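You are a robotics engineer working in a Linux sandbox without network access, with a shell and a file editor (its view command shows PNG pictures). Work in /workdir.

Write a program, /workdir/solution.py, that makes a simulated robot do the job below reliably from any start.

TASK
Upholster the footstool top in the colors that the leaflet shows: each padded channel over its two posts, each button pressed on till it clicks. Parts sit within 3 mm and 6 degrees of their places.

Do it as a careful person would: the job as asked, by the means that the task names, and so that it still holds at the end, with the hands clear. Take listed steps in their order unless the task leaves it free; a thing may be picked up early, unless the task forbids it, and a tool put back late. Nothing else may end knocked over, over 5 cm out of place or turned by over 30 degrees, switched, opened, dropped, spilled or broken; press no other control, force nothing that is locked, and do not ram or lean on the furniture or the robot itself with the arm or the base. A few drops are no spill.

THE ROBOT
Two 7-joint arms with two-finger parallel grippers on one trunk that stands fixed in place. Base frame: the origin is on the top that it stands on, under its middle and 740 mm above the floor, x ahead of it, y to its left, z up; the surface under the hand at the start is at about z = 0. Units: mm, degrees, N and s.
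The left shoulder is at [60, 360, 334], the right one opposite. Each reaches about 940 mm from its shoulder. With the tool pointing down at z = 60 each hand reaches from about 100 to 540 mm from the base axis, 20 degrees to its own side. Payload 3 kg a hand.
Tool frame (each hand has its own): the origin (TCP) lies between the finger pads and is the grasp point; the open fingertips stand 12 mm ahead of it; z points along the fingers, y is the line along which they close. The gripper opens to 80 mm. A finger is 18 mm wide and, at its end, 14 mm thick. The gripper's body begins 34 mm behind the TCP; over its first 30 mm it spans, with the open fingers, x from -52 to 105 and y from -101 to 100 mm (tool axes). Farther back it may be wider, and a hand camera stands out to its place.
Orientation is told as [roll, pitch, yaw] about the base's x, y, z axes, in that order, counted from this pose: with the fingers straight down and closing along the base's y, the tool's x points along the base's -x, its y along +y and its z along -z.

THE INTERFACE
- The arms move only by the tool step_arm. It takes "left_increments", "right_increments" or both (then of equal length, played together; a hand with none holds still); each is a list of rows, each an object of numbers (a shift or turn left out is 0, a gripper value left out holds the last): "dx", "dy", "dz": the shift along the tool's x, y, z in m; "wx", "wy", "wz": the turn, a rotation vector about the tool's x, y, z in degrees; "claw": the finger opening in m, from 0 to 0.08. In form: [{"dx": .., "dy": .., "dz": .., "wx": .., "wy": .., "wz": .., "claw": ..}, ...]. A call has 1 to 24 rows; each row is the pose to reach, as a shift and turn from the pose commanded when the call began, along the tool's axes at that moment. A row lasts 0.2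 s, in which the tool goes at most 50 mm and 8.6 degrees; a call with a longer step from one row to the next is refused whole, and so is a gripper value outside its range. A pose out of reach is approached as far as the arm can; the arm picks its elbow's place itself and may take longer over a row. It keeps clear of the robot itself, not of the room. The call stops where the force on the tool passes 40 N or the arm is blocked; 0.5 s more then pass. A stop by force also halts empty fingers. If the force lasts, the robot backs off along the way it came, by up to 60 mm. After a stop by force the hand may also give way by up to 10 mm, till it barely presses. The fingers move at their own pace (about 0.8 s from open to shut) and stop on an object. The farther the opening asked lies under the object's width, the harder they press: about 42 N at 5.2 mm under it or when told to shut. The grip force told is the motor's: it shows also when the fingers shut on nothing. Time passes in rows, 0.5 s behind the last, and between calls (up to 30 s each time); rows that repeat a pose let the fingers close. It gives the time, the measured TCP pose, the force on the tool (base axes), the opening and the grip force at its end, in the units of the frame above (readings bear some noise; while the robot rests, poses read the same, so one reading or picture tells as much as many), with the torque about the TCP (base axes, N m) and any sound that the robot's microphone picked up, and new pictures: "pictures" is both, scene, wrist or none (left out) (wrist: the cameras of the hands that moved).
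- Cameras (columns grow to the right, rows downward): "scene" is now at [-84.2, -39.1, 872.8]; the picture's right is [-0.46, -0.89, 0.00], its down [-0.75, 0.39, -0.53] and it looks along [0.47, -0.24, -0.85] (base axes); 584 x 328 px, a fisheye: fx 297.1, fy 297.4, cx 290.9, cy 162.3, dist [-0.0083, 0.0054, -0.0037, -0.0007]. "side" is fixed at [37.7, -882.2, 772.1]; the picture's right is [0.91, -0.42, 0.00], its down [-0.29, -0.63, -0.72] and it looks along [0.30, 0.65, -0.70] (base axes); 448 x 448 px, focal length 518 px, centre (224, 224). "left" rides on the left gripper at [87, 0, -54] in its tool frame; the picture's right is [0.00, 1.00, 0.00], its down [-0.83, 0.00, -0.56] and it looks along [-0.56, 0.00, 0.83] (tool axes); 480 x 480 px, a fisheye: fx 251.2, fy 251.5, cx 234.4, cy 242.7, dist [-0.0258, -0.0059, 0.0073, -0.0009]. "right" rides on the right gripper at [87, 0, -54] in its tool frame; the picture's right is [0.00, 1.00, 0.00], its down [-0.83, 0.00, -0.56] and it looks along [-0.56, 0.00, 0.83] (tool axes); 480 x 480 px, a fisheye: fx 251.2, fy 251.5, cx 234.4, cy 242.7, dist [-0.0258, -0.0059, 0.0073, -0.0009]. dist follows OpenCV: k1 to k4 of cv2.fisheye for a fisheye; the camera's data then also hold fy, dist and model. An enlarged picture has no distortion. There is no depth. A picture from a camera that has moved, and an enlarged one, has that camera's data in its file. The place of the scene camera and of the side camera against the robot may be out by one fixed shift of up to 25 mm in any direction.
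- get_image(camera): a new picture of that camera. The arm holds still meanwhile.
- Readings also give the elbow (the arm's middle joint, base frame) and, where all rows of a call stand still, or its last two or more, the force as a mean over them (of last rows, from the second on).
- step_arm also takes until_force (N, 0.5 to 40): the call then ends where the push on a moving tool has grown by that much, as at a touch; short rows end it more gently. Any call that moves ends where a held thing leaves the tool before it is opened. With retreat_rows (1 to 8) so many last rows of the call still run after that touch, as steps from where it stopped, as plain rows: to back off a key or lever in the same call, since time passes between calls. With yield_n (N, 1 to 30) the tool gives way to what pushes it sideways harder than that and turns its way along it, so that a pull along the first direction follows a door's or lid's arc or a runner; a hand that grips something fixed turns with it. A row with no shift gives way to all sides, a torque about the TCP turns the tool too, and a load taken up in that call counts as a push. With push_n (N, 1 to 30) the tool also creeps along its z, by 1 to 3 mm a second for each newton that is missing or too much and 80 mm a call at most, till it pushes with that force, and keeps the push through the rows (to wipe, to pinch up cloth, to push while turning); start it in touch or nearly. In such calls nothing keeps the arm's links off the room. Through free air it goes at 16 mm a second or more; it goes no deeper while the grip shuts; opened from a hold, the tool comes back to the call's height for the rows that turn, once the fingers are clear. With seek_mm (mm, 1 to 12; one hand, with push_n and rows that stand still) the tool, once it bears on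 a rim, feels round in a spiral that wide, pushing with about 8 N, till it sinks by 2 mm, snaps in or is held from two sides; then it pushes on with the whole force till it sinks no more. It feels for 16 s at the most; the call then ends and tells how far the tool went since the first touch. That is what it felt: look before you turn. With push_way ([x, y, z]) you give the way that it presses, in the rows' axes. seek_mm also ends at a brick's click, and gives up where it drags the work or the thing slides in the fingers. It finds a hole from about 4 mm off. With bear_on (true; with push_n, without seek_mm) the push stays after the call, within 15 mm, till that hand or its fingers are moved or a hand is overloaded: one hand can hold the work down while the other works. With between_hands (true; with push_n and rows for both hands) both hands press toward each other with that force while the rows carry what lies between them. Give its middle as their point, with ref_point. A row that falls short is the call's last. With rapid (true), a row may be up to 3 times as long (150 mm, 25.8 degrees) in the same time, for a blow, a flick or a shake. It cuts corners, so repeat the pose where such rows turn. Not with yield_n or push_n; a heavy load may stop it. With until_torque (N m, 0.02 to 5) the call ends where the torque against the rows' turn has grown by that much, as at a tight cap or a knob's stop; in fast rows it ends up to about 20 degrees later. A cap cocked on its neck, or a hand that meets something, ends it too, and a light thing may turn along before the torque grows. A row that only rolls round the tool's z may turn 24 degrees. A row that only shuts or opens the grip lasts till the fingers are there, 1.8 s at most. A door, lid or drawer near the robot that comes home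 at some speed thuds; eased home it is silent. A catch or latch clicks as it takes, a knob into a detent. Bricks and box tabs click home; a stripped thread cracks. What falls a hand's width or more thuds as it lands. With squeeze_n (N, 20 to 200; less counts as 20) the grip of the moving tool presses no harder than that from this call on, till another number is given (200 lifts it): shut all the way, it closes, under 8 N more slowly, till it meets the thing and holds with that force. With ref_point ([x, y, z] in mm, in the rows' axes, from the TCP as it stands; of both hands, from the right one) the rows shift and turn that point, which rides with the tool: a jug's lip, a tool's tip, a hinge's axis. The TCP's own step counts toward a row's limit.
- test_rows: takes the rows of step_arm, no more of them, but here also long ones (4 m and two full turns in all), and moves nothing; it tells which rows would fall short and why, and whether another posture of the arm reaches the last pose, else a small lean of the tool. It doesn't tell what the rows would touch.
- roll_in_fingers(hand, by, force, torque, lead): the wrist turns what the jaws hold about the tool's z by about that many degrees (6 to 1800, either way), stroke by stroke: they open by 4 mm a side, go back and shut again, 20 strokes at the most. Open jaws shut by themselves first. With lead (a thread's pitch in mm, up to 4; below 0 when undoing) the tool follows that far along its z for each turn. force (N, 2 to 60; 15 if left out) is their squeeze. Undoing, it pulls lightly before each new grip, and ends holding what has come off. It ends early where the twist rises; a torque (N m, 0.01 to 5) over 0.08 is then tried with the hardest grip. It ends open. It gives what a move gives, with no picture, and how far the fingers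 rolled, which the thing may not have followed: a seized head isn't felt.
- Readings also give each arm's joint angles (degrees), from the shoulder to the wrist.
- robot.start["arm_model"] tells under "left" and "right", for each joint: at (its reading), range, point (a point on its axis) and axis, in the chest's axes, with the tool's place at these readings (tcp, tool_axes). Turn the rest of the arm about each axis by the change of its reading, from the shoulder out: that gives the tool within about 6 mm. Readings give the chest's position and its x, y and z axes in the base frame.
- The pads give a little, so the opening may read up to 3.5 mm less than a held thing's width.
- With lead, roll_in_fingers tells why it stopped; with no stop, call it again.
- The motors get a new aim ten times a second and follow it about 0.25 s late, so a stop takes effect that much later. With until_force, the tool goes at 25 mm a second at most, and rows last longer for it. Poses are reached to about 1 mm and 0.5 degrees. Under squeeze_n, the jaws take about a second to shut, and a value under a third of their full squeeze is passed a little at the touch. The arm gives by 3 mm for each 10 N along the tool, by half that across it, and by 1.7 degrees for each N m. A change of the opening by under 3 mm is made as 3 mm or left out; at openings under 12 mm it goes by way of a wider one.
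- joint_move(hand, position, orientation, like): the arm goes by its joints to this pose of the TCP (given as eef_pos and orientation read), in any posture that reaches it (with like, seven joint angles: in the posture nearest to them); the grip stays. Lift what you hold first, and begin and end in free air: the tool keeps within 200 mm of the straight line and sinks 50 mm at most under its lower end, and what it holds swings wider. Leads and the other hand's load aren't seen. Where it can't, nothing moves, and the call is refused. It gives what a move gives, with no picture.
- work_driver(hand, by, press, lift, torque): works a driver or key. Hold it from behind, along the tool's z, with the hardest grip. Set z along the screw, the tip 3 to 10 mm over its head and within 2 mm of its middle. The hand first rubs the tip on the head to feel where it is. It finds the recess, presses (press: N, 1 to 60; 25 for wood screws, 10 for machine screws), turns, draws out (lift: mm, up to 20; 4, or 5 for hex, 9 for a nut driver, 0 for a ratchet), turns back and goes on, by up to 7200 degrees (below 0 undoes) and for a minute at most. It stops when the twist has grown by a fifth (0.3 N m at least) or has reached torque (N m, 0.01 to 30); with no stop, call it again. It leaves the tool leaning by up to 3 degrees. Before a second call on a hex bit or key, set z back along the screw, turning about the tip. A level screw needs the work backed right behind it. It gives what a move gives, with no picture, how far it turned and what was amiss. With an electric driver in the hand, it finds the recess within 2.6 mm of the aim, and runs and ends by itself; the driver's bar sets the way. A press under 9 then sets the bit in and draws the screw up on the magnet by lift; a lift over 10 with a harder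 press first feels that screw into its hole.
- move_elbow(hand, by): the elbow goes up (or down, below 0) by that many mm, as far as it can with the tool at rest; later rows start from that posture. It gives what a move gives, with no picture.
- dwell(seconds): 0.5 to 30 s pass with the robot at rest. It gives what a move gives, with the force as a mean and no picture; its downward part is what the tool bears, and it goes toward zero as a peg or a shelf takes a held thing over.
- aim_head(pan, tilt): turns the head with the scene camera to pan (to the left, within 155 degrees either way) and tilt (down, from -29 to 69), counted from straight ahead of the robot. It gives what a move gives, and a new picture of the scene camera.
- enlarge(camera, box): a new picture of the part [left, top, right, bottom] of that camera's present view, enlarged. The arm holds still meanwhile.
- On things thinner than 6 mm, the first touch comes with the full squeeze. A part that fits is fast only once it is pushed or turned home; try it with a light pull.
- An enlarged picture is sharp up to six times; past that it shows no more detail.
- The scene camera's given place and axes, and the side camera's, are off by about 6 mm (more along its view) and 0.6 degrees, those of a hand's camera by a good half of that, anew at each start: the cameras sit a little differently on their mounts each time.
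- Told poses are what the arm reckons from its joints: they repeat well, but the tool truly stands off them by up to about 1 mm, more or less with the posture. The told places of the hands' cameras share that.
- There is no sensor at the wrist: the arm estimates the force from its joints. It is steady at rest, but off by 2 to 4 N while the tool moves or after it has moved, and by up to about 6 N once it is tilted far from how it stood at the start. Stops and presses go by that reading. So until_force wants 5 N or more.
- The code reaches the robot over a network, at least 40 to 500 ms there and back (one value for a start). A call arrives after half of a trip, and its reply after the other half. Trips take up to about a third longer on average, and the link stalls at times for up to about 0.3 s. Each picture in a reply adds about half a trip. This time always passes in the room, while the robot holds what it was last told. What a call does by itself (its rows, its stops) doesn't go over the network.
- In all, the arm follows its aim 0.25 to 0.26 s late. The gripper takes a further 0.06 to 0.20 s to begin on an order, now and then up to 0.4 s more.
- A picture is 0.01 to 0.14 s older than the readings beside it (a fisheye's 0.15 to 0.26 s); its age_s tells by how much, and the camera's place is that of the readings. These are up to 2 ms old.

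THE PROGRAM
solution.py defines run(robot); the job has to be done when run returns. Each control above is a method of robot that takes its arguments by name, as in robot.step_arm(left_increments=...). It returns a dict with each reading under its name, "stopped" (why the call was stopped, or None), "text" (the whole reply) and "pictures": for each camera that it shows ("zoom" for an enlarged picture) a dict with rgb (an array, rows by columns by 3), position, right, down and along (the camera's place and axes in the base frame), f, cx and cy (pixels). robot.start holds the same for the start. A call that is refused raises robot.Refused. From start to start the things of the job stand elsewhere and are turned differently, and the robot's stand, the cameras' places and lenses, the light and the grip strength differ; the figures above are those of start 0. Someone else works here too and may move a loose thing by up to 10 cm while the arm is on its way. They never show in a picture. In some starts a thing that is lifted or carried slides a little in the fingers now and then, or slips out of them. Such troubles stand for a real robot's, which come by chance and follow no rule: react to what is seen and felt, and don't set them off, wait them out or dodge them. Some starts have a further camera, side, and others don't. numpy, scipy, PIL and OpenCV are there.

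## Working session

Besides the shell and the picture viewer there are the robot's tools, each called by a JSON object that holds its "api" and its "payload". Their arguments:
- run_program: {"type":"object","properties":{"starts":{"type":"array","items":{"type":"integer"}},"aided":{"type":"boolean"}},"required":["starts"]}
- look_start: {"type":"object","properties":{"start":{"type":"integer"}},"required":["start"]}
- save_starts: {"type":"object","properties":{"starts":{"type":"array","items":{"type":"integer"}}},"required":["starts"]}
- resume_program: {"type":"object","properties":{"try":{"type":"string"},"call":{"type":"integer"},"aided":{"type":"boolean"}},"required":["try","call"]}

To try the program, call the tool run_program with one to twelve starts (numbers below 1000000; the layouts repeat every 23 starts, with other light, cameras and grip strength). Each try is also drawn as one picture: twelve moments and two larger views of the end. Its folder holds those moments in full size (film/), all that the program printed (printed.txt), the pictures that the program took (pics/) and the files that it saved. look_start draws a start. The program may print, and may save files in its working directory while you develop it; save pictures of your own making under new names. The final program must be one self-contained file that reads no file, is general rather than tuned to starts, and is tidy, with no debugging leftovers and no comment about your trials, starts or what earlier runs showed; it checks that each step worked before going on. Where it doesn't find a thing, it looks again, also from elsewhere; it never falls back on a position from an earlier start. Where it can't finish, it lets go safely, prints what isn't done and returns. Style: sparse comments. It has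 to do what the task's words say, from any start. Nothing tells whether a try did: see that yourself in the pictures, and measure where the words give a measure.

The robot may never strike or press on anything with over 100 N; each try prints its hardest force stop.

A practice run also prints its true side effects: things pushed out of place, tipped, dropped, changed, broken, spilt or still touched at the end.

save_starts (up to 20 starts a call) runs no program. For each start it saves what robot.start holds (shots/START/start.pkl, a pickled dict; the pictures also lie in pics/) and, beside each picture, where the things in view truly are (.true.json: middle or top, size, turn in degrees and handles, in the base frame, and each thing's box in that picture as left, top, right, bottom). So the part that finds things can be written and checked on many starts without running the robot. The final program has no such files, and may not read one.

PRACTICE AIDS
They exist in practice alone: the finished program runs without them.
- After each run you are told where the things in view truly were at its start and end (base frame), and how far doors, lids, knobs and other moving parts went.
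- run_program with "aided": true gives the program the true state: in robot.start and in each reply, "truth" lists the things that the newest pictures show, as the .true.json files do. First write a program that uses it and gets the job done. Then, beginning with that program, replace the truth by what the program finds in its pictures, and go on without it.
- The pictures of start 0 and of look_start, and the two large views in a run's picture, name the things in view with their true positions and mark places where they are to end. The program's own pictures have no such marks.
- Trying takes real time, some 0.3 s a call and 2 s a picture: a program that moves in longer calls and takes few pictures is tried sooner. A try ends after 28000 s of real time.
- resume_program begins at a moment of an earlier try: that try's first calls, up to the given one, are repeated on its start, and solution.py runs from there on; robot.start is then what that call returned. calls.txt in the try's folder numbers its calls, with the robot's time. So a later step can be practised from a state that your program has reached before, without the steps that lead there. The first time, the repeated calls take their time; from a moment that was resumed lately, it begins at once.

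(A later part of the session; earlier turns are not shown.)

```bash
cd /workdir; cat src/a_space.py
```

```text
@dataclass
class Way:
    """By the joints to the gate, then in straight legs by way of near to the goal."""
    cost: float
    q: np.ndarray
    gate: np.ndarray
    near: np.ndarray
    goal: np.ndarray


class Space:
    """What one arm has to keep clear of; fingers and load may touch the work."""
    ASIDE = np.array([(0, 0, 15), (0, 0, 30), (0, 0, 50), (0, 0, 75)] + [
        (r * math.cos(a), r * math.sin(a), z) for r, z in ((25, 55), (50, 50), (50, 90), (90, 50), (140, 50))
        for a in np.arange(8) * math.tau / 8])

    def __init__(self, arm, blocks, other_balls, opening, load, work=()):
        self.arm, self.other, self.work = arm, other_balls, len(work)
        self.blocks = [*work, *blocks, *MAST, *FEET[::-1]]
        self.riding, self.empty = arm.riding(opening, load), arm.riding(opening)

    def slacks(self, centres, radii, hand, margins):
        """Room to spare beyond each of the margins; the hand's balls begin at that number."""
        fingers = hand + len(HAND_BALLS)
        gaps, floor = distances(self.blocks, centres) - radii[:, None], centres[..., 2] - radii
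        body = np.minimum(gaps.min(-1), floor)[..., :fingers].min(-1)
        tips = gaps[..., fingers:, self.work:].min((-1, -2))
        gaps[..., hand:hand + len(CAMERA_BALLS), :] += 8
        other = ball_gaps(centres, radii, *self.other).min((-1, -2)) - 4
        robot = np.minimum(gaps[..., :fingers, -4:].min((-1, -2)), other)
        return np.stack([body, tips, robot, floor.min(-1)], -1) - margins

    def hand(self, poses, margins, loaded=True):
        riding = self.riding if loaded else self.empty
        return self.slacks(carried(poses, riding), riding[:, 3], 0, margins)

    def whole(self, q, margins, loaded=True):
        centres, radii = self.arm.balls(q, self.riding if loaded else self.empty)
        elbow, wrist, hand = np.searchsorted(self.arm.link, (2, 5, 6))
        slacks = self.slacks(centres[:, elbow:], radii[elbow:], hand - elbow, margins)
        for first, until, extra in ((wrist - 4, elbow + 1, 19), (hand, wrist - 4, 25)):
            own = ball_gaps(centres[:, first:], radii[first:], centres[:, :until], radii[:until]).min((1, 2))
            slacks[:, 2] = np.minimum(slacks[:, 2], own + extra - margins[2])
        return slacks

    def free(self, q):
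        return self.whole(q, TRANSIT).min(-1)

    def solutions(self, goals, count, now):
        """Postures for the goals, some of them found from the present one; with the goal number of each."""
        index = np.repeat(np.arange(len(goals)), count)
        seeds = self.arm.seeds(goals, count)
        seeds[count - 1::count] = now
        q, good = self.arm.solve(seeds, goals[index])
        return q[good], index[good]

    def effort(self, q, now):
        return self.arm.strain(q) + .06 * np.linalg.norm(q - now, axis=1)

    def postures(self, goals, now, count=8):
        """Clear postures in free air for any of the goals, the best first; with their goal numbers."""
        q, index = self.solutions(np.array(goals), count, now) if len(goals) else (np.zeros((0, 7)), np.zeros(0))
        if len(q):
            order = np.argsort(self.effort(q, now))
            order = order[self.free(q[order]) > 1]
            q, index = q[order], index[order]
        return q, index

    @staticmethod
    def tightness(slacks):
        cost = (np.maximum(0, 1 - slacks[..., :3] / (25, 5, 10)) ** 2 * (2.5, 1.5, 2.5)).sum(-1)
        return np.where(slacks.min(-1) < 0, np.inf, cost + 3 * np.maximum(0, 1 - slacks[..., 0] / 5))

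    def gate(self, q, near):
        """From the posture q by a straight leg towards free air: the cost, the angles and the pose there."""
        def rate(on_leg, at_end, aside):
            return (self.tightness(on_leg.min(1)) / 3 + np.maximum(0, 2 - at_end).sum(-1) / 12
                    + np.linalg.norm(aside - (0, 0, 50), axis=1) / 200 + 99 * (at_end[:, 2] < -1))

        legs = np.tile(near, (len(self.ASIDE), 4, 1, 1))
        legs[..., :3, 3] += self.ASIDE[:, None] * np.array([.1, .3, .6, 1])[:, None]
        rough = rate(self.hand(legs, CLOSE), self.hand(legs[:, -1], TRANSIT), self.ASIDE)
        chosen = np.r_[0, 1, np.argsort(rough)[:8]]
        angles, good = self.arm.solve(np.tile(q, (4 * len(chosen), 1)), legs[chosen].reshape(-1, 4, 4), 14)
        cost = rate(self.whole(angles, CLOSE).reshape(-1, 4, 4), self.whole(angles[3::4], TRANSIT), self.ASIDE[chosen])
        cost[~good.reshape(-1, 4).all(1)] = np.inf
        return cost.min(), angles[3::4][cost.argmin()], legs[chosen[cost.argmin()], -1]

    def way(self, goals, now, limit=50):
        """The best way to any of the goals that costs less than the limit, or None."""
        goals, best = np.array(goals), None
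        cost = self.tightness(np.min([self.hand(backed(goals, d), CLOSE, False) for d in (0, 25)], 0))
        goals, cost = goals[cost < limit], cost[cost < limit]
        q, index = self.solutions(goals, int(np.clip(240 / len(goals), 5, 30)), now) if len(goals) else ((), ())
        if not len(q):
            return None
        cost = np.maximum(cost[index], self.tightness(self.whole(q, CLOSE, False) + 1)) + self.effort(q, now)
        order = np.argsort(cost)
        for i in order[np.sort(np.unique(index[order], return_index=True)[1])][:8]:
            if cost[i] < limit:
                near = backed(goals[index[i]], 25)
                extra, angles, gate = self.gate(q[i], near)
                if cost[i] + extra < limit:
                    best, limit = Way(cost[i] + extra, angles, gate, near, goals[index[i]]), cost[i] + extra - .1
        return best

    def route(self, start, end):
        """Joint angles to pass through from start to end, by two random trees that grow together; or None."""
        arm, ends = self.arm, np.array([start, end])
        at_ends, spots = self.whole(ends, TRANSIT), arm.forward(ends)[:, :3, 3]

        def allowed(a, b, count):
            """Checks so many postures on each line; the margins shrink near an end that is itself tight."""
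            q = np.linspace(a, b, count + 1, axis=1)[:, 1:].reshape(-1, 7)
            away = np.maximum(0, np.linalg.norm(arm.forward(q)[:, None, :3, 3] - spots, axis=-1) - 30)
            least = np.minimum(2, (at_ends - 1.5 + away[..., None] * (.05, .1, .03, .5)).min(1))
            return (self.whole(q, TRANSIT) >= least).all(1).reshape(-1, count)

        def clear(a, b):
            return all(allowed([a], [b], 2 + int(np.abs(b - a).max() / step)).all() for step in (.2, .02))

        def shortened(path):
            for _ in range(2):
                rest, path = [q for a, b in zip(path, path[1:]) for q in ((a + b) / 2, b)], path[:1]
                while rest:
                    k = next((k for k in range(len(rest) - 1, 0, -1) if clear(path[-1], rest[k])), 0)
                    path, rest = path + [rest[k]], rest[k + 1:]
                path.reverse()
            return path[1:]

        if clear(start, end):
            return [end]
        trees = [[start]], [[end]]
        for turn in range(240):
            paths, others = trees[turn % 2], trees[1 - turn % 2]
            nodes, far = np.array([p[-1] for p in paths]), np.array([p[-1] for p in others])
            picked = nodes[(len(nodes) * rng.random(14) ** .5).astype(int)]
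            scale = rng.choice((.05, .15, .4), (14, 1))
            aims = picked + scale * rng.standard_normal((14, 7))
            goals = arm.forward(picked[:8])
            goals[:, :3, 3] += 300 * scale[:8] * (rng.standard_normal((8, 3)) + (0, 0, .7))
            aims[:8] = arm.solve(aims[:8], goals, 5)[0]
            aims[-2:] = far[rng.integers(len(far))], np.r_[picked[-1, 0], PARKED[0, 1:]]
            nearest = np.linalg.norm(aims[:, None] - nodes, axis=-1).argmin(1)
            steps = np.clip(aims, arm.low, arm.high) - nodes[nearest]
            steps /= np.maximum(1, np.abs(steps).max(1, keepdims=True) / .35)
            share = allowed(nodes[nearest], nodes[nearest] + steps, 12).cumprod(1).mean(1)
            grown = [paths[k] + [nodes[k] + step * (s if s == 1 else .7 * s)]
                     for k, step, s in zip(nearest, steps, share) if s > .3]
            paths += grown
            if grown:
                new = np.array([p[-1] for p in grown])
                partner = np.linalg.norm(new[:, None] - far, axis=-1).argmin(1)
                for path, k, hopeful in zip(grown, partner, allowed(new, far[partner], 7).all(1)):
                    if hopeful and clear(path[-1], far[k]):
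                        return shortened((path + others[k][::-1])[::-1 if turn % 2 else 1])
        return None


def hops(arm, a, b):
    """Splits a move of the joints so that the tool stays near a straight line in each piece."""
    spots = arm.forward(np.linspace(a, b, 9))[:, :3, 3]
    bulge = np.linalg.norm(spots - np.linspace(spots[0], spots[-1], 9), axis=1).max()
    sag = min(spots[0, 2], spots[-1, 2]) - spots[:, 2].min()
    if bulge < 110 and sag < 25 and np.abs(b - a).max() < 2.4:
        return [b]
    return hops(arm, a, (a + b) / 2) + hops(arm, (a + b) / 2, b)


@dataclass(frozen=True)
class Grip:
    """A positive shift leaves more of the part on the camera's side; the jaws sweep it in from the side."""
    kind: str
    lean: float = 0
    shift: float = 0
    side: float = 0

    @property
    def opening(self):
        return OPENING[self.kind] + 2 * abs(self.side)

    @property
    def penalty(self):
        shift = abs(self.shift) / 50 + (self.shift < -25) if self.kind == 'channel' else abs(self.shift) / 8
        return .6 * bool(self.lean) + abs(self.lean) / 30 + shift + abs(self.side) / 14

    @property
    def places(self):
        return self.shift >= -25 if self.kind == 'channel' else abs(self.lean) <= 20

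    def load(self, colour=None, swept=True):
        lean = math.radians(self.lean)
        z = 31 if self.kind == 'channel' else 2.7 + FINGERTIP * math.cos(lean) + 9 * abs(math.sin(lean))
        return Part(self.kind, colour, inverse(tool((0 if swept else self.side, self.shift, z), 90, self.lean)))


GRIPS = {kind: sorted((Grip(kind, *g) for g in itertools.product(*choices)), key=lambda grip: grip.penalty)
         for kind, choices in (('channel', ((0, -10, 15, -20, 30, 40), (0, -25, 25, -50, 45, 60))),
                               ('button', ((0, -10, 10, -20, 20, -28, 30, 40, 50), (0, -4, 4), (0, -12, 12, -22, 22))))}


def tool_goals(pose, load):
    """The poses of the tool that hold the load at that pose."""
    return [pose @ frame(yaw=turn) @ inverse(load.pose) for turn in TURNS[load.kind]]


def parking(other, spot, now):
    """Where the other arm waits during work at the spot: where it is, if that leaves room."""
    options = PARKED[np.argsort(np.abs(PARKED - now).max(1) > .1, kind='stable')]
    centres = other.balls(options, other.riding(80))[0][:, np.searchsorted(other.link, 3):]
    room = np.linalg.norm(centres[..., :2] - spot[:2], axis=-1).min(1)
    return options[np.minimum(room, min(300, np.linalg.norm(spot[:2] - other.points[0, :2]) - 20)).argmax()]
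```

```bash
cd /workdir; cat src/b_view.py src/c_find.py
```

```text
# Colour against the mat's; the least and most of it, as shares; the spread across it.
TONES = {'teal': ((-.36, .17), .3, 3., .14), 'cream': ((.25, -.04), .55, 1.75, .1),
         'grey': ((.18, .15), .55, 1.7, .09), 'orange': ((.76, -.38), .7, 2., .27),
         'paper': ((.22, .05), .55, 1.6, .11), 'wood': ((.43, -.26), .6, 1.7, .13),
         'tag': ((.9, .08), .55, 2., .2)}
# Red and blue against green, and lightness, of the leaflet's inks against its paper.
PRINTED = {'teal': (-.8, .07, -.25), 'cream': (.02, -.2, -.08), 'grey': (0, .06, -.28), 'orange': (.75, -.6, -.33)}
COLOURS = ('teal', 'cream', 'grey', 'orange')


def ramp(x, zero, one):
    return np.clip((x - zero) / (one - zero), 0, 1)


def at_pixels(image, pixels):
    flat = pixels.astype(np.float32) if pixels.ndim == 3 else pixels.astype(np.float32).reshape(1, -1, 2)
    values = cv2.remap(image, flat, None, cv2.INTER_LINEAR, borderMode=cv2.BORDER_REPLICATE)
    return values.reshape(pixels.shape[:-1] + image.shape[2:])


def hidden(eye, points, blocks, balls):
    """Which points the blocks or balls hide from the eye."""
    ray, centres = points - eye, balls[0] - eye
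    square, dot = (ray * ray).sum(1)[:, None], ray @ centres.T
    share = np.clip(dot / square, 0, 1)
    covered = ((centres * centres).sum(1) - 2 * share * dot + share * share * square < balls[1] ** 2).any(1)
    for T, half, rounding in blocks:
        half = half - np.array([.2, .2, 0]) * rounding
        sides = (np.array([-half, half]) - apply(T, eye))[:, None] / (ray @ T[:3, :3].T + 1e-9)
        enter, leave = sides.min(0).max(1), sides.max(0).min(1)
        covered |= (enter < leave) & (enter < 1) & (leave > 0)
    return covered


class View:
    """A picture with its camera, and the robot as it stood."""

    def __init__(self, picture, arm, hand, balls):
        self.rgb, self.arm, self.tool, self.balls = picture['rgb'], arm, hand, balls
        self.told = hand @ arm.mount
        self.maps = {}
        self.focal = np.array([picture['f'], picture.get('fy', picture['f'])])
        self.centre = np.array([picture['cx'], picture['cy']])
        self.dist = picture['dist'] if picture.get('model') == 'fisheye' else None

    @property
    def pose(self):
        return self.told @ self.arm.correction

    @property
    def eye(self):
        return self.pose[:3, 3]

    def bend(self, angle):
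        return np.polyval([*self.dist[::-1], 1], angle * angle)

    def project(self, points):
        p = (points - self.eye) @ self.pose[:3, :3]
        if self.dist is None:
            return p[..., :2] / np.maximum(p[..., 2:], 1) * self.focal + self.centre
        radius = np.hypot(p[..., :1], p[..., 1:2]) + 1e-9
        angle = np.arctan2(radius, p[..., 2:])
        return p[..., :2] / radius * angle * self.bend(np.minimum(angle, 1.5)) * self.focal + self.centre

    def rays(self, pixels):
        p = (np.asarray(pixels, float) - self.centre) / self.focal
        angle = radius = np.linalg.norm(p, axis=-1, keepdims=True) + 1e-9
        if self.dist is not None:
            for _ in range(6):
                angle = radius / self.bend(angle)
            p = p / radius * np.tan(angle)
        return np.concatenate([p, np.ones_like(radius)], -1) @ self.pose[:3, :3].T

    def at_height(self, pixels, z):
        rays = self.rays(pixels)
        return self.eye + rays * (z - self.eye[2]) / rays[..., 2:]

    def sample(self, image, points):
        return at_pixels(image, self.project(points))

    def in_picture(self, points):
        size = np.array(self.rgb.shape[1::-1])
        pixels = self.project(points)
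        inside = (np.abs(pixels - size / 2) < size / 2 - 4).all(-1)
        return inside if self.dist is None else inside & (np.linalg.norm(pixels - self.centre, axis=-1) < 238)

    def faces(self, point):
        """Whether the point is in the picture, and in front of the gripper's body."""
        ray = (point - self.eye) @ self.pose[:3, :3]
        return self.in_picture(point) and ray[1] < .72 * ray[2]

    def sees(self, points, blocks=()):
        flat = points.reshape(-1, 3)
        seen = self.in_picture(flat)
        seen[seen] = ~hidden(self.eye, flat[seen], blocks, self.balls)
        return seen.reshape(points.shape[:-1])

    @cached_property
    def clear(self):
        """Mask of the pixels that show the table top rather than the robot."""
        pixels = grid(*(np.arange(1.5, n, 4) for n in self.rgb.shape[1::-1]))[..., :2]
        rays = self.rays(pixels)
        points = self.eye + rays * np.clip(self.eye[2] / np.maximum(-rays[..., 2:], 1e-3), 1, 900)
        mask = self.sees(points, MAST + FEET).astype(np.float32)
        return cv2.resize(mask, self.rgb.shape[1::-1], interpolation=cv2.INTER_NEAREST)

    @cached_property
    def logs(self):
        return np.log(cv2.GaussianBlur(self.rgb.astype(np.float32), (0, 0), .7) + 10)

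    @cached_property
    def chroma(self):
        """Log red and log blue against green, counted from the colour of the mat."""
        chroma = self.logs[..., ::2] - self.logs[..., 1:2]
        pixels = chroma[(self.clear > 0) & (self.logs[..., 1] > 3.7)]
        if self.arm.mat is None:
            pixels = pixels[(pixels[:, 0] < -.06) & (pixels[:, 0] > -.5) & (pixels[:, 1] < -.02)]
            self.arm.mat = np.median(pixels, 0) if len(pixels) > 5000 else None
        mat = np.array([-.22, -.15]) if self.arm.mat is None else self.arm.mat
        near = pixels[np.linalg.norm(pixels - mat, axis=1) < .07]
        return chroma - (np.median(near, 0) if len(near) > 8000 else mat).astype(np.float32)

    def like(self, name):
        """How much each pixel looks like that material, from 0 to 1."""
        if name not in self.maps:
            self.maps[name] = self.likeness(name).astype(np.float32)
        return self.maps[name]

    def likeness(self, name):
        if name == 'mat':
            return ramp(np.linalg.norm(self.chroma * [1, 1.3], axis=-1), .19, .09)
        if name == 'dark':
            light = self.logs.mean(-1)
            return ramp(cv2.morphologyEx(light, cv2.MORPH_BLACKHAT, np.ones((31, 31))), .15, .5)
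        if name == 'other':
            return 1 - self.like('paper')
        tone, least, most, spread = TONES[name]
        length = math.hypot(*tone)
        along = self.chroma @ np.array(tone) / length ** 2
        across = np.abs(self.chroma @ np.array([tone[1], -tone[0]])) / length
        return ramp(along, least - .15, least + .15) * ramp(along, most + .2, most - .2) * ramp(
            across, 1.3 * spread, .7 * spread)


def outline(half_x, half_y, z, count):
    t = np.linspace(-1, 1, count)
    return np.array([p for u in t for s in (-1, 1) for p in ((u * half_x, s * half_y, z), (s * half_x, u * half_y, z))])


def agreement(view, terms, poses, blur=0.):
    """For each (x, y, yaw): how well the terms (material, points, weight) fit, and how much of them is in view."""
    cos, sin = np.cos(np.radians(poses[:, 2:])), np.sin(np.radians(poses[:, 2:]))
    total, seen = np.zeros(len(poses)), np.zeros(len(poses))
    for name, points, weight in terms:
        if len(points):
            if (name, blur) not in view.maps:
                image = np.dstack([view.like(name) * view.clear, view.clear])
                view.maps[name, blur] = cv2.GaussianBlur(image, (0, 0), blur) if blur else image
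            x, y, z = np.transpose(points)
            world = np.dstack([poses[:, :1] + cos * x - sin * y, poses[:, 1:2] + sin * x + cos * y, 0 * cos + z])
            values = weight * view.sample(view.maps[name, blur], world).sum(1)
            total, seen = total + values[:, 0], seen + values[:, 1]
    return total, seen


def search(sights, ranges, origin=None):
    """The pose within the ranges of x, y and yaw at which the terms fit best in all (view, terms); and that fit."""
    origin = frame() if origin is None else origin
    weight = sum(len(points) * w for _, terms in sights for _, points, w in terms) / len(sights) + 1e-9

    def fit(local, blur):
        poses = np.c_[apply(origin, local * [1, 1, 0])[:, :2], local[:, 2] + yaw_of(origin)]
        total, seen = np.sum([agreement(view, terms, poses, blur) for view, terms in sights], 0)
        return total / np.maximum(seen, .6 * weight)

    poses = np.array(list(itertools.product(*ranges)), float)
    scores = np.concatenate([fit(chunk, 3.) for chunk in np.array_split(poses, 1 + len(poses) // 8000)])
    best = poses[np.argsort(-scores)[:12]]
    step = np.array([r[1] - r[0] if len(r) > 1 else 0 for r in ranges], float)
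    around = np.array(list(itertools.product((0, -1, 1), repeat=3)))
    for share, blur in ((.5, 2.), (.5, 2.), (.25, 1.), (.25, 1.), (.12, 1.), (.12, 1.), (.06, 1.)):
        tries = best[:, None] + around * step * share
        scores = fit(tries.reshape(-1, 3), blur).reshape(len(best), -1)
        best = tries[np.arange(len(best)), scores.argmax(1)]
    x, y, yaw = best[scores.max(1).argmax()]
    return origin @ frame((x, y, 0), yaw), scores.max()


def visible_terms(view, terms, pose, blocks):
    return [(name, points[view.sees(apply(pose, points), blocks)], weight) for name, points, weight in terms]


def face_of(leaflet):
    return leaflet @ frame(roll=90 - LEAFLET_LEAN)


def leaflet_blocks(leaflet):
    face = face_of(leaflet)
    return [block(face, (0, LEAFLET_SLOPE / 2, -2), (LEAFLET_WIDTH + 6, LEAFLET_SLOPE + 8, 10)),
            block(leaflet, (0, 97, 0), (LEAFLET_WIDTH + 2, 194, 5)), block(leaflet, (0, 130, 50), (256, 134, 100)),
            block(face, (0, 150, -35), (256, 240, 70))]


def wall_blocks(wall):
    """The partition at the back of the bench, and the taller things behind it."""
    return [block(wall, (0, 297, 100), (4000, 600, 270)), block(wall, (0, 350, 200), (4000, 600, 420))]


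def board_blocks(board):
    return [block(board, (0, 0, 0), (259, 203, 46))] + [
        block(board, (x, y, 25), (10, 10, 52), 5) for x, y, _ in POSTS]


def find_leaflet(views, near=None):
    def border(inset):
        half = LEAFLET_WIDTH / 2 - inset
        return apply(face_of(frame()), [(x, inset, 0) for x in np.linspace(-half, half, 10)] + [
            (s * half, y, 0) for s in (-1, 1) for y in np.linspace(30, LEAFLET_SLOPE - 20, 6)])

    terms = [('paper', border(5), 1), ('other', border(-5), 1)]
    if near is not None:
        return search([(v, terms) for v in views], [np.arange(-8, 9, 4)] * 2 + [np.arange(-2, 3)], near)
    terms += [('paper', border(13)[::2], .5), ('other', border(-16)[::2], .5)]
    ranges = np.arange(180, 720, 14), np.arange(-420, 421, 14), np.arange(-150, -14, 5)
    return search([(v, terms) for v in views], ranges)


def read_design(view, leaflet):
    """The colours of the channels by slot and of the buttons by post, from the leaflet's view from above; or None."""
    panel = face_of(leaflet) @ frame(PANEL)
    if not view.sees(apply(panel, grid((-60, 0, 60), (-50, 0, 50)))).all():
        return None
    wide, cells = grid(np.arange(-80, 81), np.arange(-64, 65)), grid(np.arange(-66, 67), np.arange(-52, 53))
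    drawn = (np.abs(cells[..., :2]) < np.array([128.5, 100.5]) * PANEL_SCALE).all(-1)
    edge = (np.abs(cells[..., :2]) > np.array([114, 88]) * PANEL_SCALE).any(-1)
    light = view.sample(view.logs.mean(-1), apply(panel, wide))
    offset, fit = peak(cv2.matchTemplate(light, 1 - np.float32(drawn), cv2.TM_CCOEFF_NORMED, mask=np.float32(edge)), 1)

    def tones(spots):
        points = np.array(spots)[:, None] * (PANEL_SCALE, PANEL_SCALE, 0) + grid((-2, 0, 2), (-2, 0, 2)).reshape(-1, 3)
        logs = np.median(view.sample(view.logs, apply(panel, points + (*offset, 0))), 1)
        return np.c_[logs[:, ::2] - logs[:, 1:2], .4 * logs[:, 1]]

    def named(spots):
        names = np.repeat(COLOURS, len(spots) // len(COLOURS))
        misfit = np.linalg.norm((tones(spots) - paper)[:, None] - [PRINTED[n] for n in names], axis=-1)
        rows, columns = linear_sum_assignment(misfit)
        return names[columns].tolist() if (misfit[rows, columns] <= misfit.min(1)).all() else None

    paper = np.median(tones([(x, -114, 0) for x in SLOTS]), 0)
    design = named([(x, 0, 0) for x in SLOTS]), named(POSTS)
    tag = tones([(0, -95, 0)])[0] - paper
    return design if fit > .6 and all(design) and tag[0] > .4 else None


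def find_wall(views, leaflet):
    xs = np.arange(-580, 581, 12)
    terms = [('mat', grid(xs, [-3, -9])[:, :].reshape(-1, 3), 1),
             ('wood', np.array([(x, 0, z) for x in xs for z in (5, 15)]), 1)]
    guess = leaflet @ frame((0, 225, 0))
    facing = [v for v in views if apply(inverse(guess), v.eye)[1] < -80]
    sights = [(v, visible_terms(v, terms, guess, leaflet_blocks(leaflet))) for v in facing]
    return search(sights, ([0], np.arange(-40, 100, 6), np.arange(-10, 10.1, .8)), guess)


def find_board(views, channels, near=None, reach=0):
    """The board's pose and the fit, given the colours of the channels on it (None where a slot is empty)."""
    terms = [('mat', outline(140, 112, 0, 5), 1), ('dark', outline(121.5, 94.5, 20, 6), 1),
             ('tag', np.array([(x, -95, 22) for x in (-13, 0, 13)], float), 2)]
    for x, colour in zip(SLOTS, channels):
        points = grid((x - 17, x + 17), (-70, 0, 70), 44 if colour else 14).reshape(-1, 3)
        terms.append((colour or 'wood', points, 1))
    if near is None:
        ranges = np.arange(100, 620, 14), np.arange(-400, 400, 14), np.arange(0, 360, 10)
    else:
        near = frame((*near[:2, 3], 0), yaw_of(near))
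        ranges = [np.linspace(-reach, reach, 3 + 2 * (reach // 12))] * 2 + [np.linspace(-reach, reach, 9) / 4]
    return search([(view, terms) for view in views], ranges, near)


def peak(score, step, centre=None, within=np.inf):
    """The offset of a map's highest value from its middle, and that value."""
    offsets = grid(*((np.arange(n) - (n - 1) / 2) * step for n in score.shape[::-1]))[..., :2]
    allowed = True if centre is None else np.linalg.norm(offsets - centre, axis=-1) <= within
    index = np.unravel_index(np.where(allowed, score, -9).argmax(), score.shape)
    return offsets[index], score[index]


PATCH_STEP = .25


def patch(half):
    ticks = np.arange(-round(half / PATCH_STEP), round(half / PATCH_STEP) + 1) * PATCH_STEP
    return grid(ticks, ticks)


def correlate(image, template, mask=None):
    mask = None if mask is None else mask.astype(np.float32)
    template = cv2.GaussianBlur(template.astype(np.float32), (0, 0), .4 / PATCH_STEP)
    score = cv2.matchTemplate(image.astype(np.float32), template, cv2.TM_CCOEFF_NORMED, mask=mask)
    return np.nan_to_num(score, posinf=0, neginf=0).clip(-1, 1)


def post_scores(view, tip, covered, reach):
    """A map of how well a post's tip fits at each offset, for a bare post or one that stands in an eyelet."""
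    cells, logs = patch(13)[..., :2], view.sample(view.logs, tip + patch(13 + reach))

    def disc(z, radius):
        share = (view.eye[2] - tip[2]) / (view.eye[2] - z)
        return np.linalg.norm(cells - (view.eye - tip)[:2] * (1 - share), axis=-1) < radius * share

    pin = np.any([disc(z, 2.75) for z in np.linspace(44, TIP_Z, 5)], 0)
    if not covered:
        post = pin | np.any([disc(z, 4) for z in np.arange(14, 45, 2)], 0)
        near = cv2.dilate(post.astype(np.uint8), np.ones((21, 21)))
        return correlate(logs[..., 2] - .6 * logs[..., 0], post + .3 * disc(TIP_Z, 2.75), near)
    metal = pin | disc(44, 4)
    ring = correlate(logs[..., 0] - logs[..., 2], disc(44, 7.8) & ~disc(44, 5) & ~pin, disc(44, 9))
    near = cv2.dilate(pin.astype(np.uint8), np.ones((9, 9))) | disc(44, 6.5)
    return .7 * correlate(logs[..., 2], metal + .3 * disc(TIP_Z, 2.75), near) + .3 * cv2.dilate(ring, np.ones((9, 9)))


def find_tips(view, board, covered, blocks=(), reach=9.):
    """Pixels of the post tips by post number; covered tells of each open post whether a channel is on it."""
    maps = {}
    for k, state in covered.items():
        tip = apply(board, POSTS[k])
        rim = tip + [(5, 0, 0), (-5, 0, 0), (0, 5, 0), (0, -5, 0)]
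        if view.sees(rim, blocks).all() and np.linalg.norm((tip - view.eye)[:2]) < 1.8 * (view.eye[2] - tip[2]):
            maps[k] = post_scores(view, tip, state, reach)
    if not maps:
        return {}
    common = peak(sum(cv2.dilate(m, np.ones((9, 9))) for m in maps.values()), PATCH_STEP)[0]
    found = {k: peak(m, PATCH_STEP, common, 4) for k, m in maps.items()}
    return {k: view.project(apply(board, POSTS[k]) + [*offset, 0])
            for k, (offset, score) in found.items() if score > .5}


def fit_board(sights, board, arm=None, focus=None):
    """Fits the board to the tips in (view, tips), and the camera's mount too if an arm is given.

    Tips near the focus count more. Gives the pose and the errors of the tips."""
    def moved(x):
        if arm:
            arm.correction = frame(x[4:7], *x[7:])
        return board @ frame((x[0], x[1], x[3]), x[2])

    def errors(x):
        posts = apply(moved(x), POSTS)
        return np.array([(view.at_height(pixel, posts[k, 2]) - posts[k])[:2]
                         for view, tips in sights for k, pixel in tips.items()])

    spread = np.array([30, 30, 5, .01, 4, 4, 4, .5, .5, .5] if arm else [30, 30, 1, .7])
    spots = apply(board, POSTS[[k for _, tips in sights for k in tips]])
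    weights = 1 if focus is None else 60 / (40 + np.linalg.norm((spots - focus)[:, :2], axis=1, keepdims=True))
    x = least_squares(lambda x: np.r_[(weights * errors(x)).ravel(), .3 * x / spread], 0 * spread,
                      loss='soft_l1', f_scale=.4).x
    return moved(x), np.linalg.norm(errors(x), axis=1)


def rounded(kind):
    """Points whose convex hull is the part."""
    turn = np.radians(np.arange(0, 360, 9 if kind == 'button' else 18))
    ring = np.c_[np.cos(turn), np.sin(turn)]
    if kind == 'button':
        return np.array([(*p * r, z) for r, z in ((12.7, 0), (12.9, 8), (10, 11.5), (5, 13.6)) for p in ring])
    return np.array([(*(p * r + np.sign(p + 1e-6) * [15, y]), z) for r, z in ((10, 1), (12, 7), (12, 24), (5, 31))
                     for y in (0, 40, 73) for p in ring])


SHAPE = {kind: rounded(kind) for kind in SIZE}
COMPASS = np.array([(math.cos(a), math.sin(a)) for a in np.linspace(0, math.tau, 24, endpoint=False)])


def fit_blob(view, contour, kind, z):
    """The pose at height z whose outline matches the blob's, and the misfit in mm."""
    size = SIZE[kind]
    spots = view.at_height(contour, z + size[2] * .55)
    (x, y), (a, b), angle = cv2.minAreaRect(spots[:, :2].astype(np.float32))
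    if not (.6 * size[0] < min(a, b) < 1.9 * size[0] and .7 * size[1] < max(a, b) < size[1] + 45):
        return None, np.inf
    extent = (contour @ COMPASS.T).max(0)
    start = frame((x, y, z), angle + 90 * (a > b))
    scale = np.linalg.norm(start[:3, 3] - view.eye) / view.focal[0]

    def misfit(v):
        pixels = view.project(apply(start @ frame((v[0], v[1], 0), v[2]), SHAPE[kind]))
        return np.r_[((pixels @ COMPASS.T).max(0) + v[3] - extent) * scale, .05 * v[2], 1.5 * (v[3] + .5) * scale]

    v = least_squares(misfit, np.zeros(4), loss='soft_l1', max_nfev=12).x
    return start @ frame((v[0], v[1], 0), v[2]), np.sqrt(np.mean(misfit(v) ** 2)) / (1 + scale / 2)


def find_parts(view, blocks, levels=lambda spot: (0.,)):
    """The channels and buttons that lie in full view; levels gives the heights a thing may rest at there."""
    parts = []
    for colour in COLOURS:
        mask = cv2.morphologyEx((view.like(colour) * view.clear > .5).astype(np.uint8), cv2.MORPH_OPEN, np.ones((3, 3)))
        for contour in cv2.findContours(mask, cv2.RETR_EXTERNAL, cv2.CHAIN_APPROX_NONE)[0]:
            area, hull = cv2.contourArea(contour), cv2.convexHull(contour)
            pixels = contour[:, 0].astype(float)
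            if area < 25 or area < .75 * cv2.contourArea(hull) or (view.rays(pixels)[:, 2] > -.2).any():
                continue
            spot = view.at_height(pixels.mean(0), 10)
            if np.linalg.norm(spot - view.eye) > 760:
                continue
            fits = [(*fit_blob(view, pixels, kind, z), kind) for kind in SIZE for z in levels(spot)]
            pose, misfit, kind = min(fits, key=lambda f: f[1])
            if misfit > (1.6 if kind == 'button' else 3.) or not view.sees(apply(pose, [(0, 0, 14)]), blocks)[0]:
                continue
            halo = pixels + (pixels - pixels.mean(0)) * (.7 if kind == 'button' else .2)
            on_mat = at_pixels(view.like('mat'), halo).mean()
            if on_mat > .35 or pose[2, 3] > 0:
                nearness = view.eye[2] / np.sum((pose[:3, 3] - view.eye) ** 2)
                parts.append(Part(kind, colour, pose, 500 * nearness * min(1, area / 100) / (1 + misfit)))
    return parts


def find_channel(view, pose, colour, reach, spread):
    """Fits the channel's pose to its eyelets, within the spread of x, y, z, yaw and roll; None if they don't show."""
    radius, found = np.linalg.norm(patch(10)[..., :2], axis=-1), []
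    ring, hole = (radius > 5) & (radius < 8), radius <= 5
    centres = [c for c in EYELET_CENTRES if view.faces(apply(pose, c))]
    for centre in centres:
        points = apply(pose, centre + patch(10 + reach))
        logs = view.sample(view.logs, points)
        gold = logs[..., 0] - logs[..., 2]
        score = correlate(gold, ring, radius < 7.5) + correlate(logs[..., 0], ~hole, radius < 7.5)
        offset, best = peak(score + np.abs(correlate(gold, radius < 8, radius > 5.5)), PATCH_STEP)
        cloth = view.sample(view.like(colour), apply(pose, centre + (*offset, 0) + 13 * np.c_[COMPASS, np.zeros(24)]))
        if best > 1.3 and cloth.mean() > .3:
            found.append((centre, view.project(apply(pose, centre + (*offset, 0)))))
    if not found:
        return None

    def moved(x):
        return pose @ frame((x[0], x[1], x[2] + 30), x[3], 0, x[4]) @ frame((0, 0, -30))

    def errors(x):
        return np.ravel([view.project(apply(moved(x), centre)) - pixel for centre, pixel in found])

    fit = least_squares(lambda x: np.r_[errors(x), .3 * x / spread], np.zeros(5))
    return moved(fit.x) if np.abs(errors(fit.x)).max() < 3 and (len(found) == len(centres) or reach < 9) else None


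def find_button(view, pose, colour, shifts, between=None):
    """The shift that lays the button's outline on edges; None if it doesn't show.

    With between, the way the jaws close, the sides that they hide are left out."""
    points = apply(pose, SHAPE['button'])
    points = points[cv2.convexHull(view.project(points).astype(np.float32), returnPoints=False)[:, 0]]
    pixels = view.project(points)
    normals = (np.roll(pixels, 1, 0) - np.roll(pixels, -1, 0))[:, ::-1] * (1, -1)
    normals /= np.linalg.norm(normals, axis=1, keepdims=True)
    shown = np.ones(len(points), bool) if between is None else np.abs((points - pose[:3, 3]) @ between) < 10
    pixels = view.project(points[shown] + shifts[:, None])
    inner, outer = (at_pixels(view.logs, pixels + side * normals[shown]) for side in (-1.2, 1.2))
    step = np.linalg.norm(inner - outer, axis=-1) + 1.5 * np.linalg.norm(np.diff(inner - outer), axis=-1)
    middle = pixels.mean(1, keepdims=True)
    cloth = at_pixels(view.like(colour), middle + .6 * (pixels - middle)).mean(1)
    edges = (step / (step + .3)).mean(1)
    best = (edges + .2 * cloth).argmax()
    return shifted(pose, shifts[best]) if edges[best] > .33 and cloth[best] > .35 else None
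```

```bash
cd /workdir; cat src/d_rig.py src/e_bench.py
```

```text
class Rig:
    """The robot's controls, with its latest readings."""

    def __init__(self, robot):
        self.robot, self.state = robot, dict(robot.start)
        self.arms = [Arm(name, robot.start) for name in ('left', 'right')]
        self.clicks = 0

    def call(self, control, **arguments):
        reply = getattr(self.robot, control)(**arguments)
        self.state.update(reply)
        self.clicks += any(sound in str(reply.get('heard')) for sound in ('snap', 'click'))
        for arm in self.arms:
            if arm.held and self.width(arm) < SIZE[arm.held.kind][0] - 8:
                part, arm.held = arm.held, None
                raise Slipped(part, (self.pose(arm) @ part.pose)[:3, 3])
        return reply

    def other(self, arm):
        return self.arms[arm is self.arms[0]]

    def pose(self, arm):
        return tool_reading(self.state, arm.name)

    def angles(self, arm):
        return np.radians(self.state[arm.name + '_joint angles'])

    def width(self, arm):
        return self.state[arm.name + '_gripper_width']

    def force(self, arm):
        return np.array(self.state[arm.name + '_contact_force'])

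    def balls(self, arm):
        riding = arm.riding(self.width(arm), arm.held)
        centres, radii = arm.balls(self.angles(arm)[None], riding)
        centres[0, len(LINK_BALLS):] = carried(self.pose(arm), riding)
        return centres[0], radii

    def rows(self, arm, goals, step, hold=0):
        """Rows for straight legs through the goals."""
        to_tool, last, rows = inverse(self.pose(arm)), np.zeros(6), []
        for goal in goals:
            T = to_tool @ goal
            new = np.r_[T[:3, 3] / 1000, Rotation.from_matrix(T[:3, :3]).as_rotvec(degrees=True)]
            count = max(np.linalg.norm((new - last)[:3]) * 1000 / step, np.linalg.norm((new - last)[3:]) / 7)
            rows += list(np.linspace(last, new, int(count) + 2)[1:])
            last = new
        return [dict(zip(('dx', 'dy', 'dz', 'wx', 'wy', 'wz'), map(float, row))) for row in rows + [last] * hold]

    def move(self, arm, *goals, step=25., hold=1, opening=None, **options):
        rows = self.rows(arm, goals, step, hold)
        while len(rows) > 24:
            if self.call('step_arm', **{arm.name + '_increments': rows[:16]}, **options)['stopped']:
                return self.state
            goals = goals[-1:]
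            rows = self.rows(arm, goals, step, hold)
        if opening is not None:
            rows = [dict(row, claw=opening / 1000) for row in rows]
        return self.call('step_arm', **{arm.name + '_increments': rows}, **options)

    def jaws(self, arm, opening, **options):
        return self.call('step_arm', **{arm.name + '_increments': [{'claw': opening / 1000}]}, **options)

    def reaches(self, arm, *goals):
        reply = self.robot.test_rows(**{arm.name + '_increments': self.rows(arm, goals, 25.)})
        return 'fall short' not in reply['text']

    def hop(self, arm, q):
        goal = arm.forward(q[None])[0]
        angles = Rotation.from_matrix((goal @ DOWN)[:3, :3]).as_euler('xyz', degrees=True)
        try:
            reply = self.call('joint_move', hand=arm.name, position=goal[:3, 3].tolist(),
                              orientation=angles.tolist(), like=np.degrees(q).tolist())
        except self.robot.Refused as refusal:
            raise Trouble(f'the {arm.name} arm has no way there ({refusal})')
        if reply['stopped'] and np.linalg.norm(self.pose(arm)[:3, 3] - goal[:3, 3]) > 10:
            raise Trouble(f'the {arm.name} arm was stopped: {reply["stopped"]}')

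    def seen_from(self, arm, picture, hand, own):
        behind = len(LINK_BALLS) + np.arange(len(CAMERA_BALLS))
        balls = [np.concatenate([np.delete(a, behind, 0), b]) for a, b in zip(own, self.balls(self.other(arm)))]
        return View(picture, arm, hand, balls)

    def preview(self, arm, q):
        """Tells what the camera would have in sight from that posture."""
        centres, radii = arm.balls(q[None], arm.riding(self.width(arm)))
        return self.seen_from(arm, arm.picture, arm.forward(q[None])[0], (centres[0], radii))

    def view(self, arm):
        picture = self.call('get_image', camera=arm.name)['pictures'][arm.name]
        return self.seen_from(arm, picture, self.pose(arm), self.balls(arm))


class Bench:
    """What is known of the things on the bench."""
    CELLS = grid(np.arange(-270, 900, 30), np.arange(-810, 811, 30), 7).reshape(-1, 3)

    def __init__(self):
        self.leaflet = self.wall = self.board = None
        self.channels, self.buttons, self.parts = [None] * len(SLOTS), [None] * len(POSTS), []
        self.unseen, self.bare = np.ones(len(self.CELLS)), np.zeros(len(self.CELLS), bool)

    def seat(self, kind, number):
        """In the board's frame."""
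        x, y = (SLOTS[number], 0) if kind == 'channel' else POSTS[number, :2]
        return frame((x, y, SEAT_Z[kind]))

    def fitted(self):
        return [Part(kind, colour, self.board @ self.seat(kind, number))
                for kind, colours in (('channel', self.channels), ('button', self.buttons))
                for number, colour in enumerate(colours) if colour]

    def open_posts(self):
        return {k: bool(self.channels[k // 2]) for k, colour in enumerate(self.buttons) if not colour}

    def fixtures(self):
        if self.wall is None:
            return [block(frame(), (1200, 0, 0), (2000, 4000, 750))]
        return leaflet_blocks(self.leaflet) + wall_blocks(self.wall)

    def work(self):
        return [] if self.board is None else board_blocks(self.board) + [p.block() for p in self.fitted()]

    def loose(self, but=None):
        return [p.block() for p in self.parts if p is not but and p.score > .2]

    def solids(self):
        return MAST + FEET + self.fixtures() + board_blocks(self.board)[:1]

    def well_seen(self, view, cells):
        near = np.linalg.norm(cells - view.eye, axis=1) < 480
        near[near] = view.sees(cells[near], self.solids())
        return near

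    def wanted(self):
        """For each cell, how much a look at it is worth."""
        spread = np.linalg.norm(self.CELLS - self.board[:3, 3], axis=1) / 450
        return self.unseen * np.exp(-spread ** 2) * (distances(self.solids(), self.CELLS).min(1) > 5)

    def suspect(self, spot):
        self.unseen += 30 * np.exp(-(np.linalg.norm(self.CELLS[:, :2] - spot[:2], axis=1) / 130) ** 2)

    def lose(self, part):
        self.parts.remove(part)
        if part.score > .3:
            self.suspect(part.pose[:3, 3])

    def note(self, view):
        solids = self.solids()
        found = [p for p in find_parts(view, solids) if distances(solids, apply(p.pose, (0, 0, 7))).min() > 9]
        for old in list(self.parts):
            new = next((p for p in found if str(p) == str(old) and apart(p.pose, old.pose) < 30), None)
            top = apply(old.pose, grid((-6, 0, 6), (-6, 0, 6), 10).reshape(-1, 3))
            if new:
                found.remove(new)
                if new.score > .7 * old.score or new.score > .5 and apart(new.pose, old.pose) > 10:
                    old.pose, old.score = new.pose, new.score
            elif self.well_seen(view, top).all() and view.sample(view.like('mat'), top).mean() > .9:
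                old.score *= .5
                if np.linalg.norm(top[4] - view.eye) < 300 or old.score < .1:
                    self.lose(old)
        self.parts += found
        seen = self.well_seen(view, self.CELLS)
        if seen.any():
            self.unseen[seen] *= .15
            self.bare[seen] = view.sample(view.like('mat'), self.CELLS[seen]) > .5

    def free_spots(self, kind, near):
        """Poses on bare mat with room around them, the handiest first."""
        blocks = self.solids() + self.loose()
        yaws = (0,) if kind == 'button' else (0, 45, 90, 135)
        poses = np.array([frame(cell * (1, 1, 0), yaw) for cell in self.CELLS[self.bare] for yaw in yaws])
        spine = carried(poses, np.array([(0, y, 7) for y in ((0,) if kind == 'button' else (-65, 0, 65))]))
        room = np.minimum(distances(blocks, spine).min(-1), distances(MAST + FEET + self.fixtures(), spine).min(-1) - 70)
        unknown = np.linalg.norm(spine[..., None, :2] - self.CELLS[~self.bare, :2], axis=-1).min(-1)
        room = np.minimum(room, unknown).min(1) - SIZE[kind][0] / 2
        way = np.linalg.norm(poses[:, :3, 3] - near, axis=1) + np.linalg.norm(poses[:, :3, 3] - self.board[:3, 3], axis=1)
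        return [poses[k] for k in np.argsort(way - 12 * np.minimum(room, 50)) if room[k] > 12]
```

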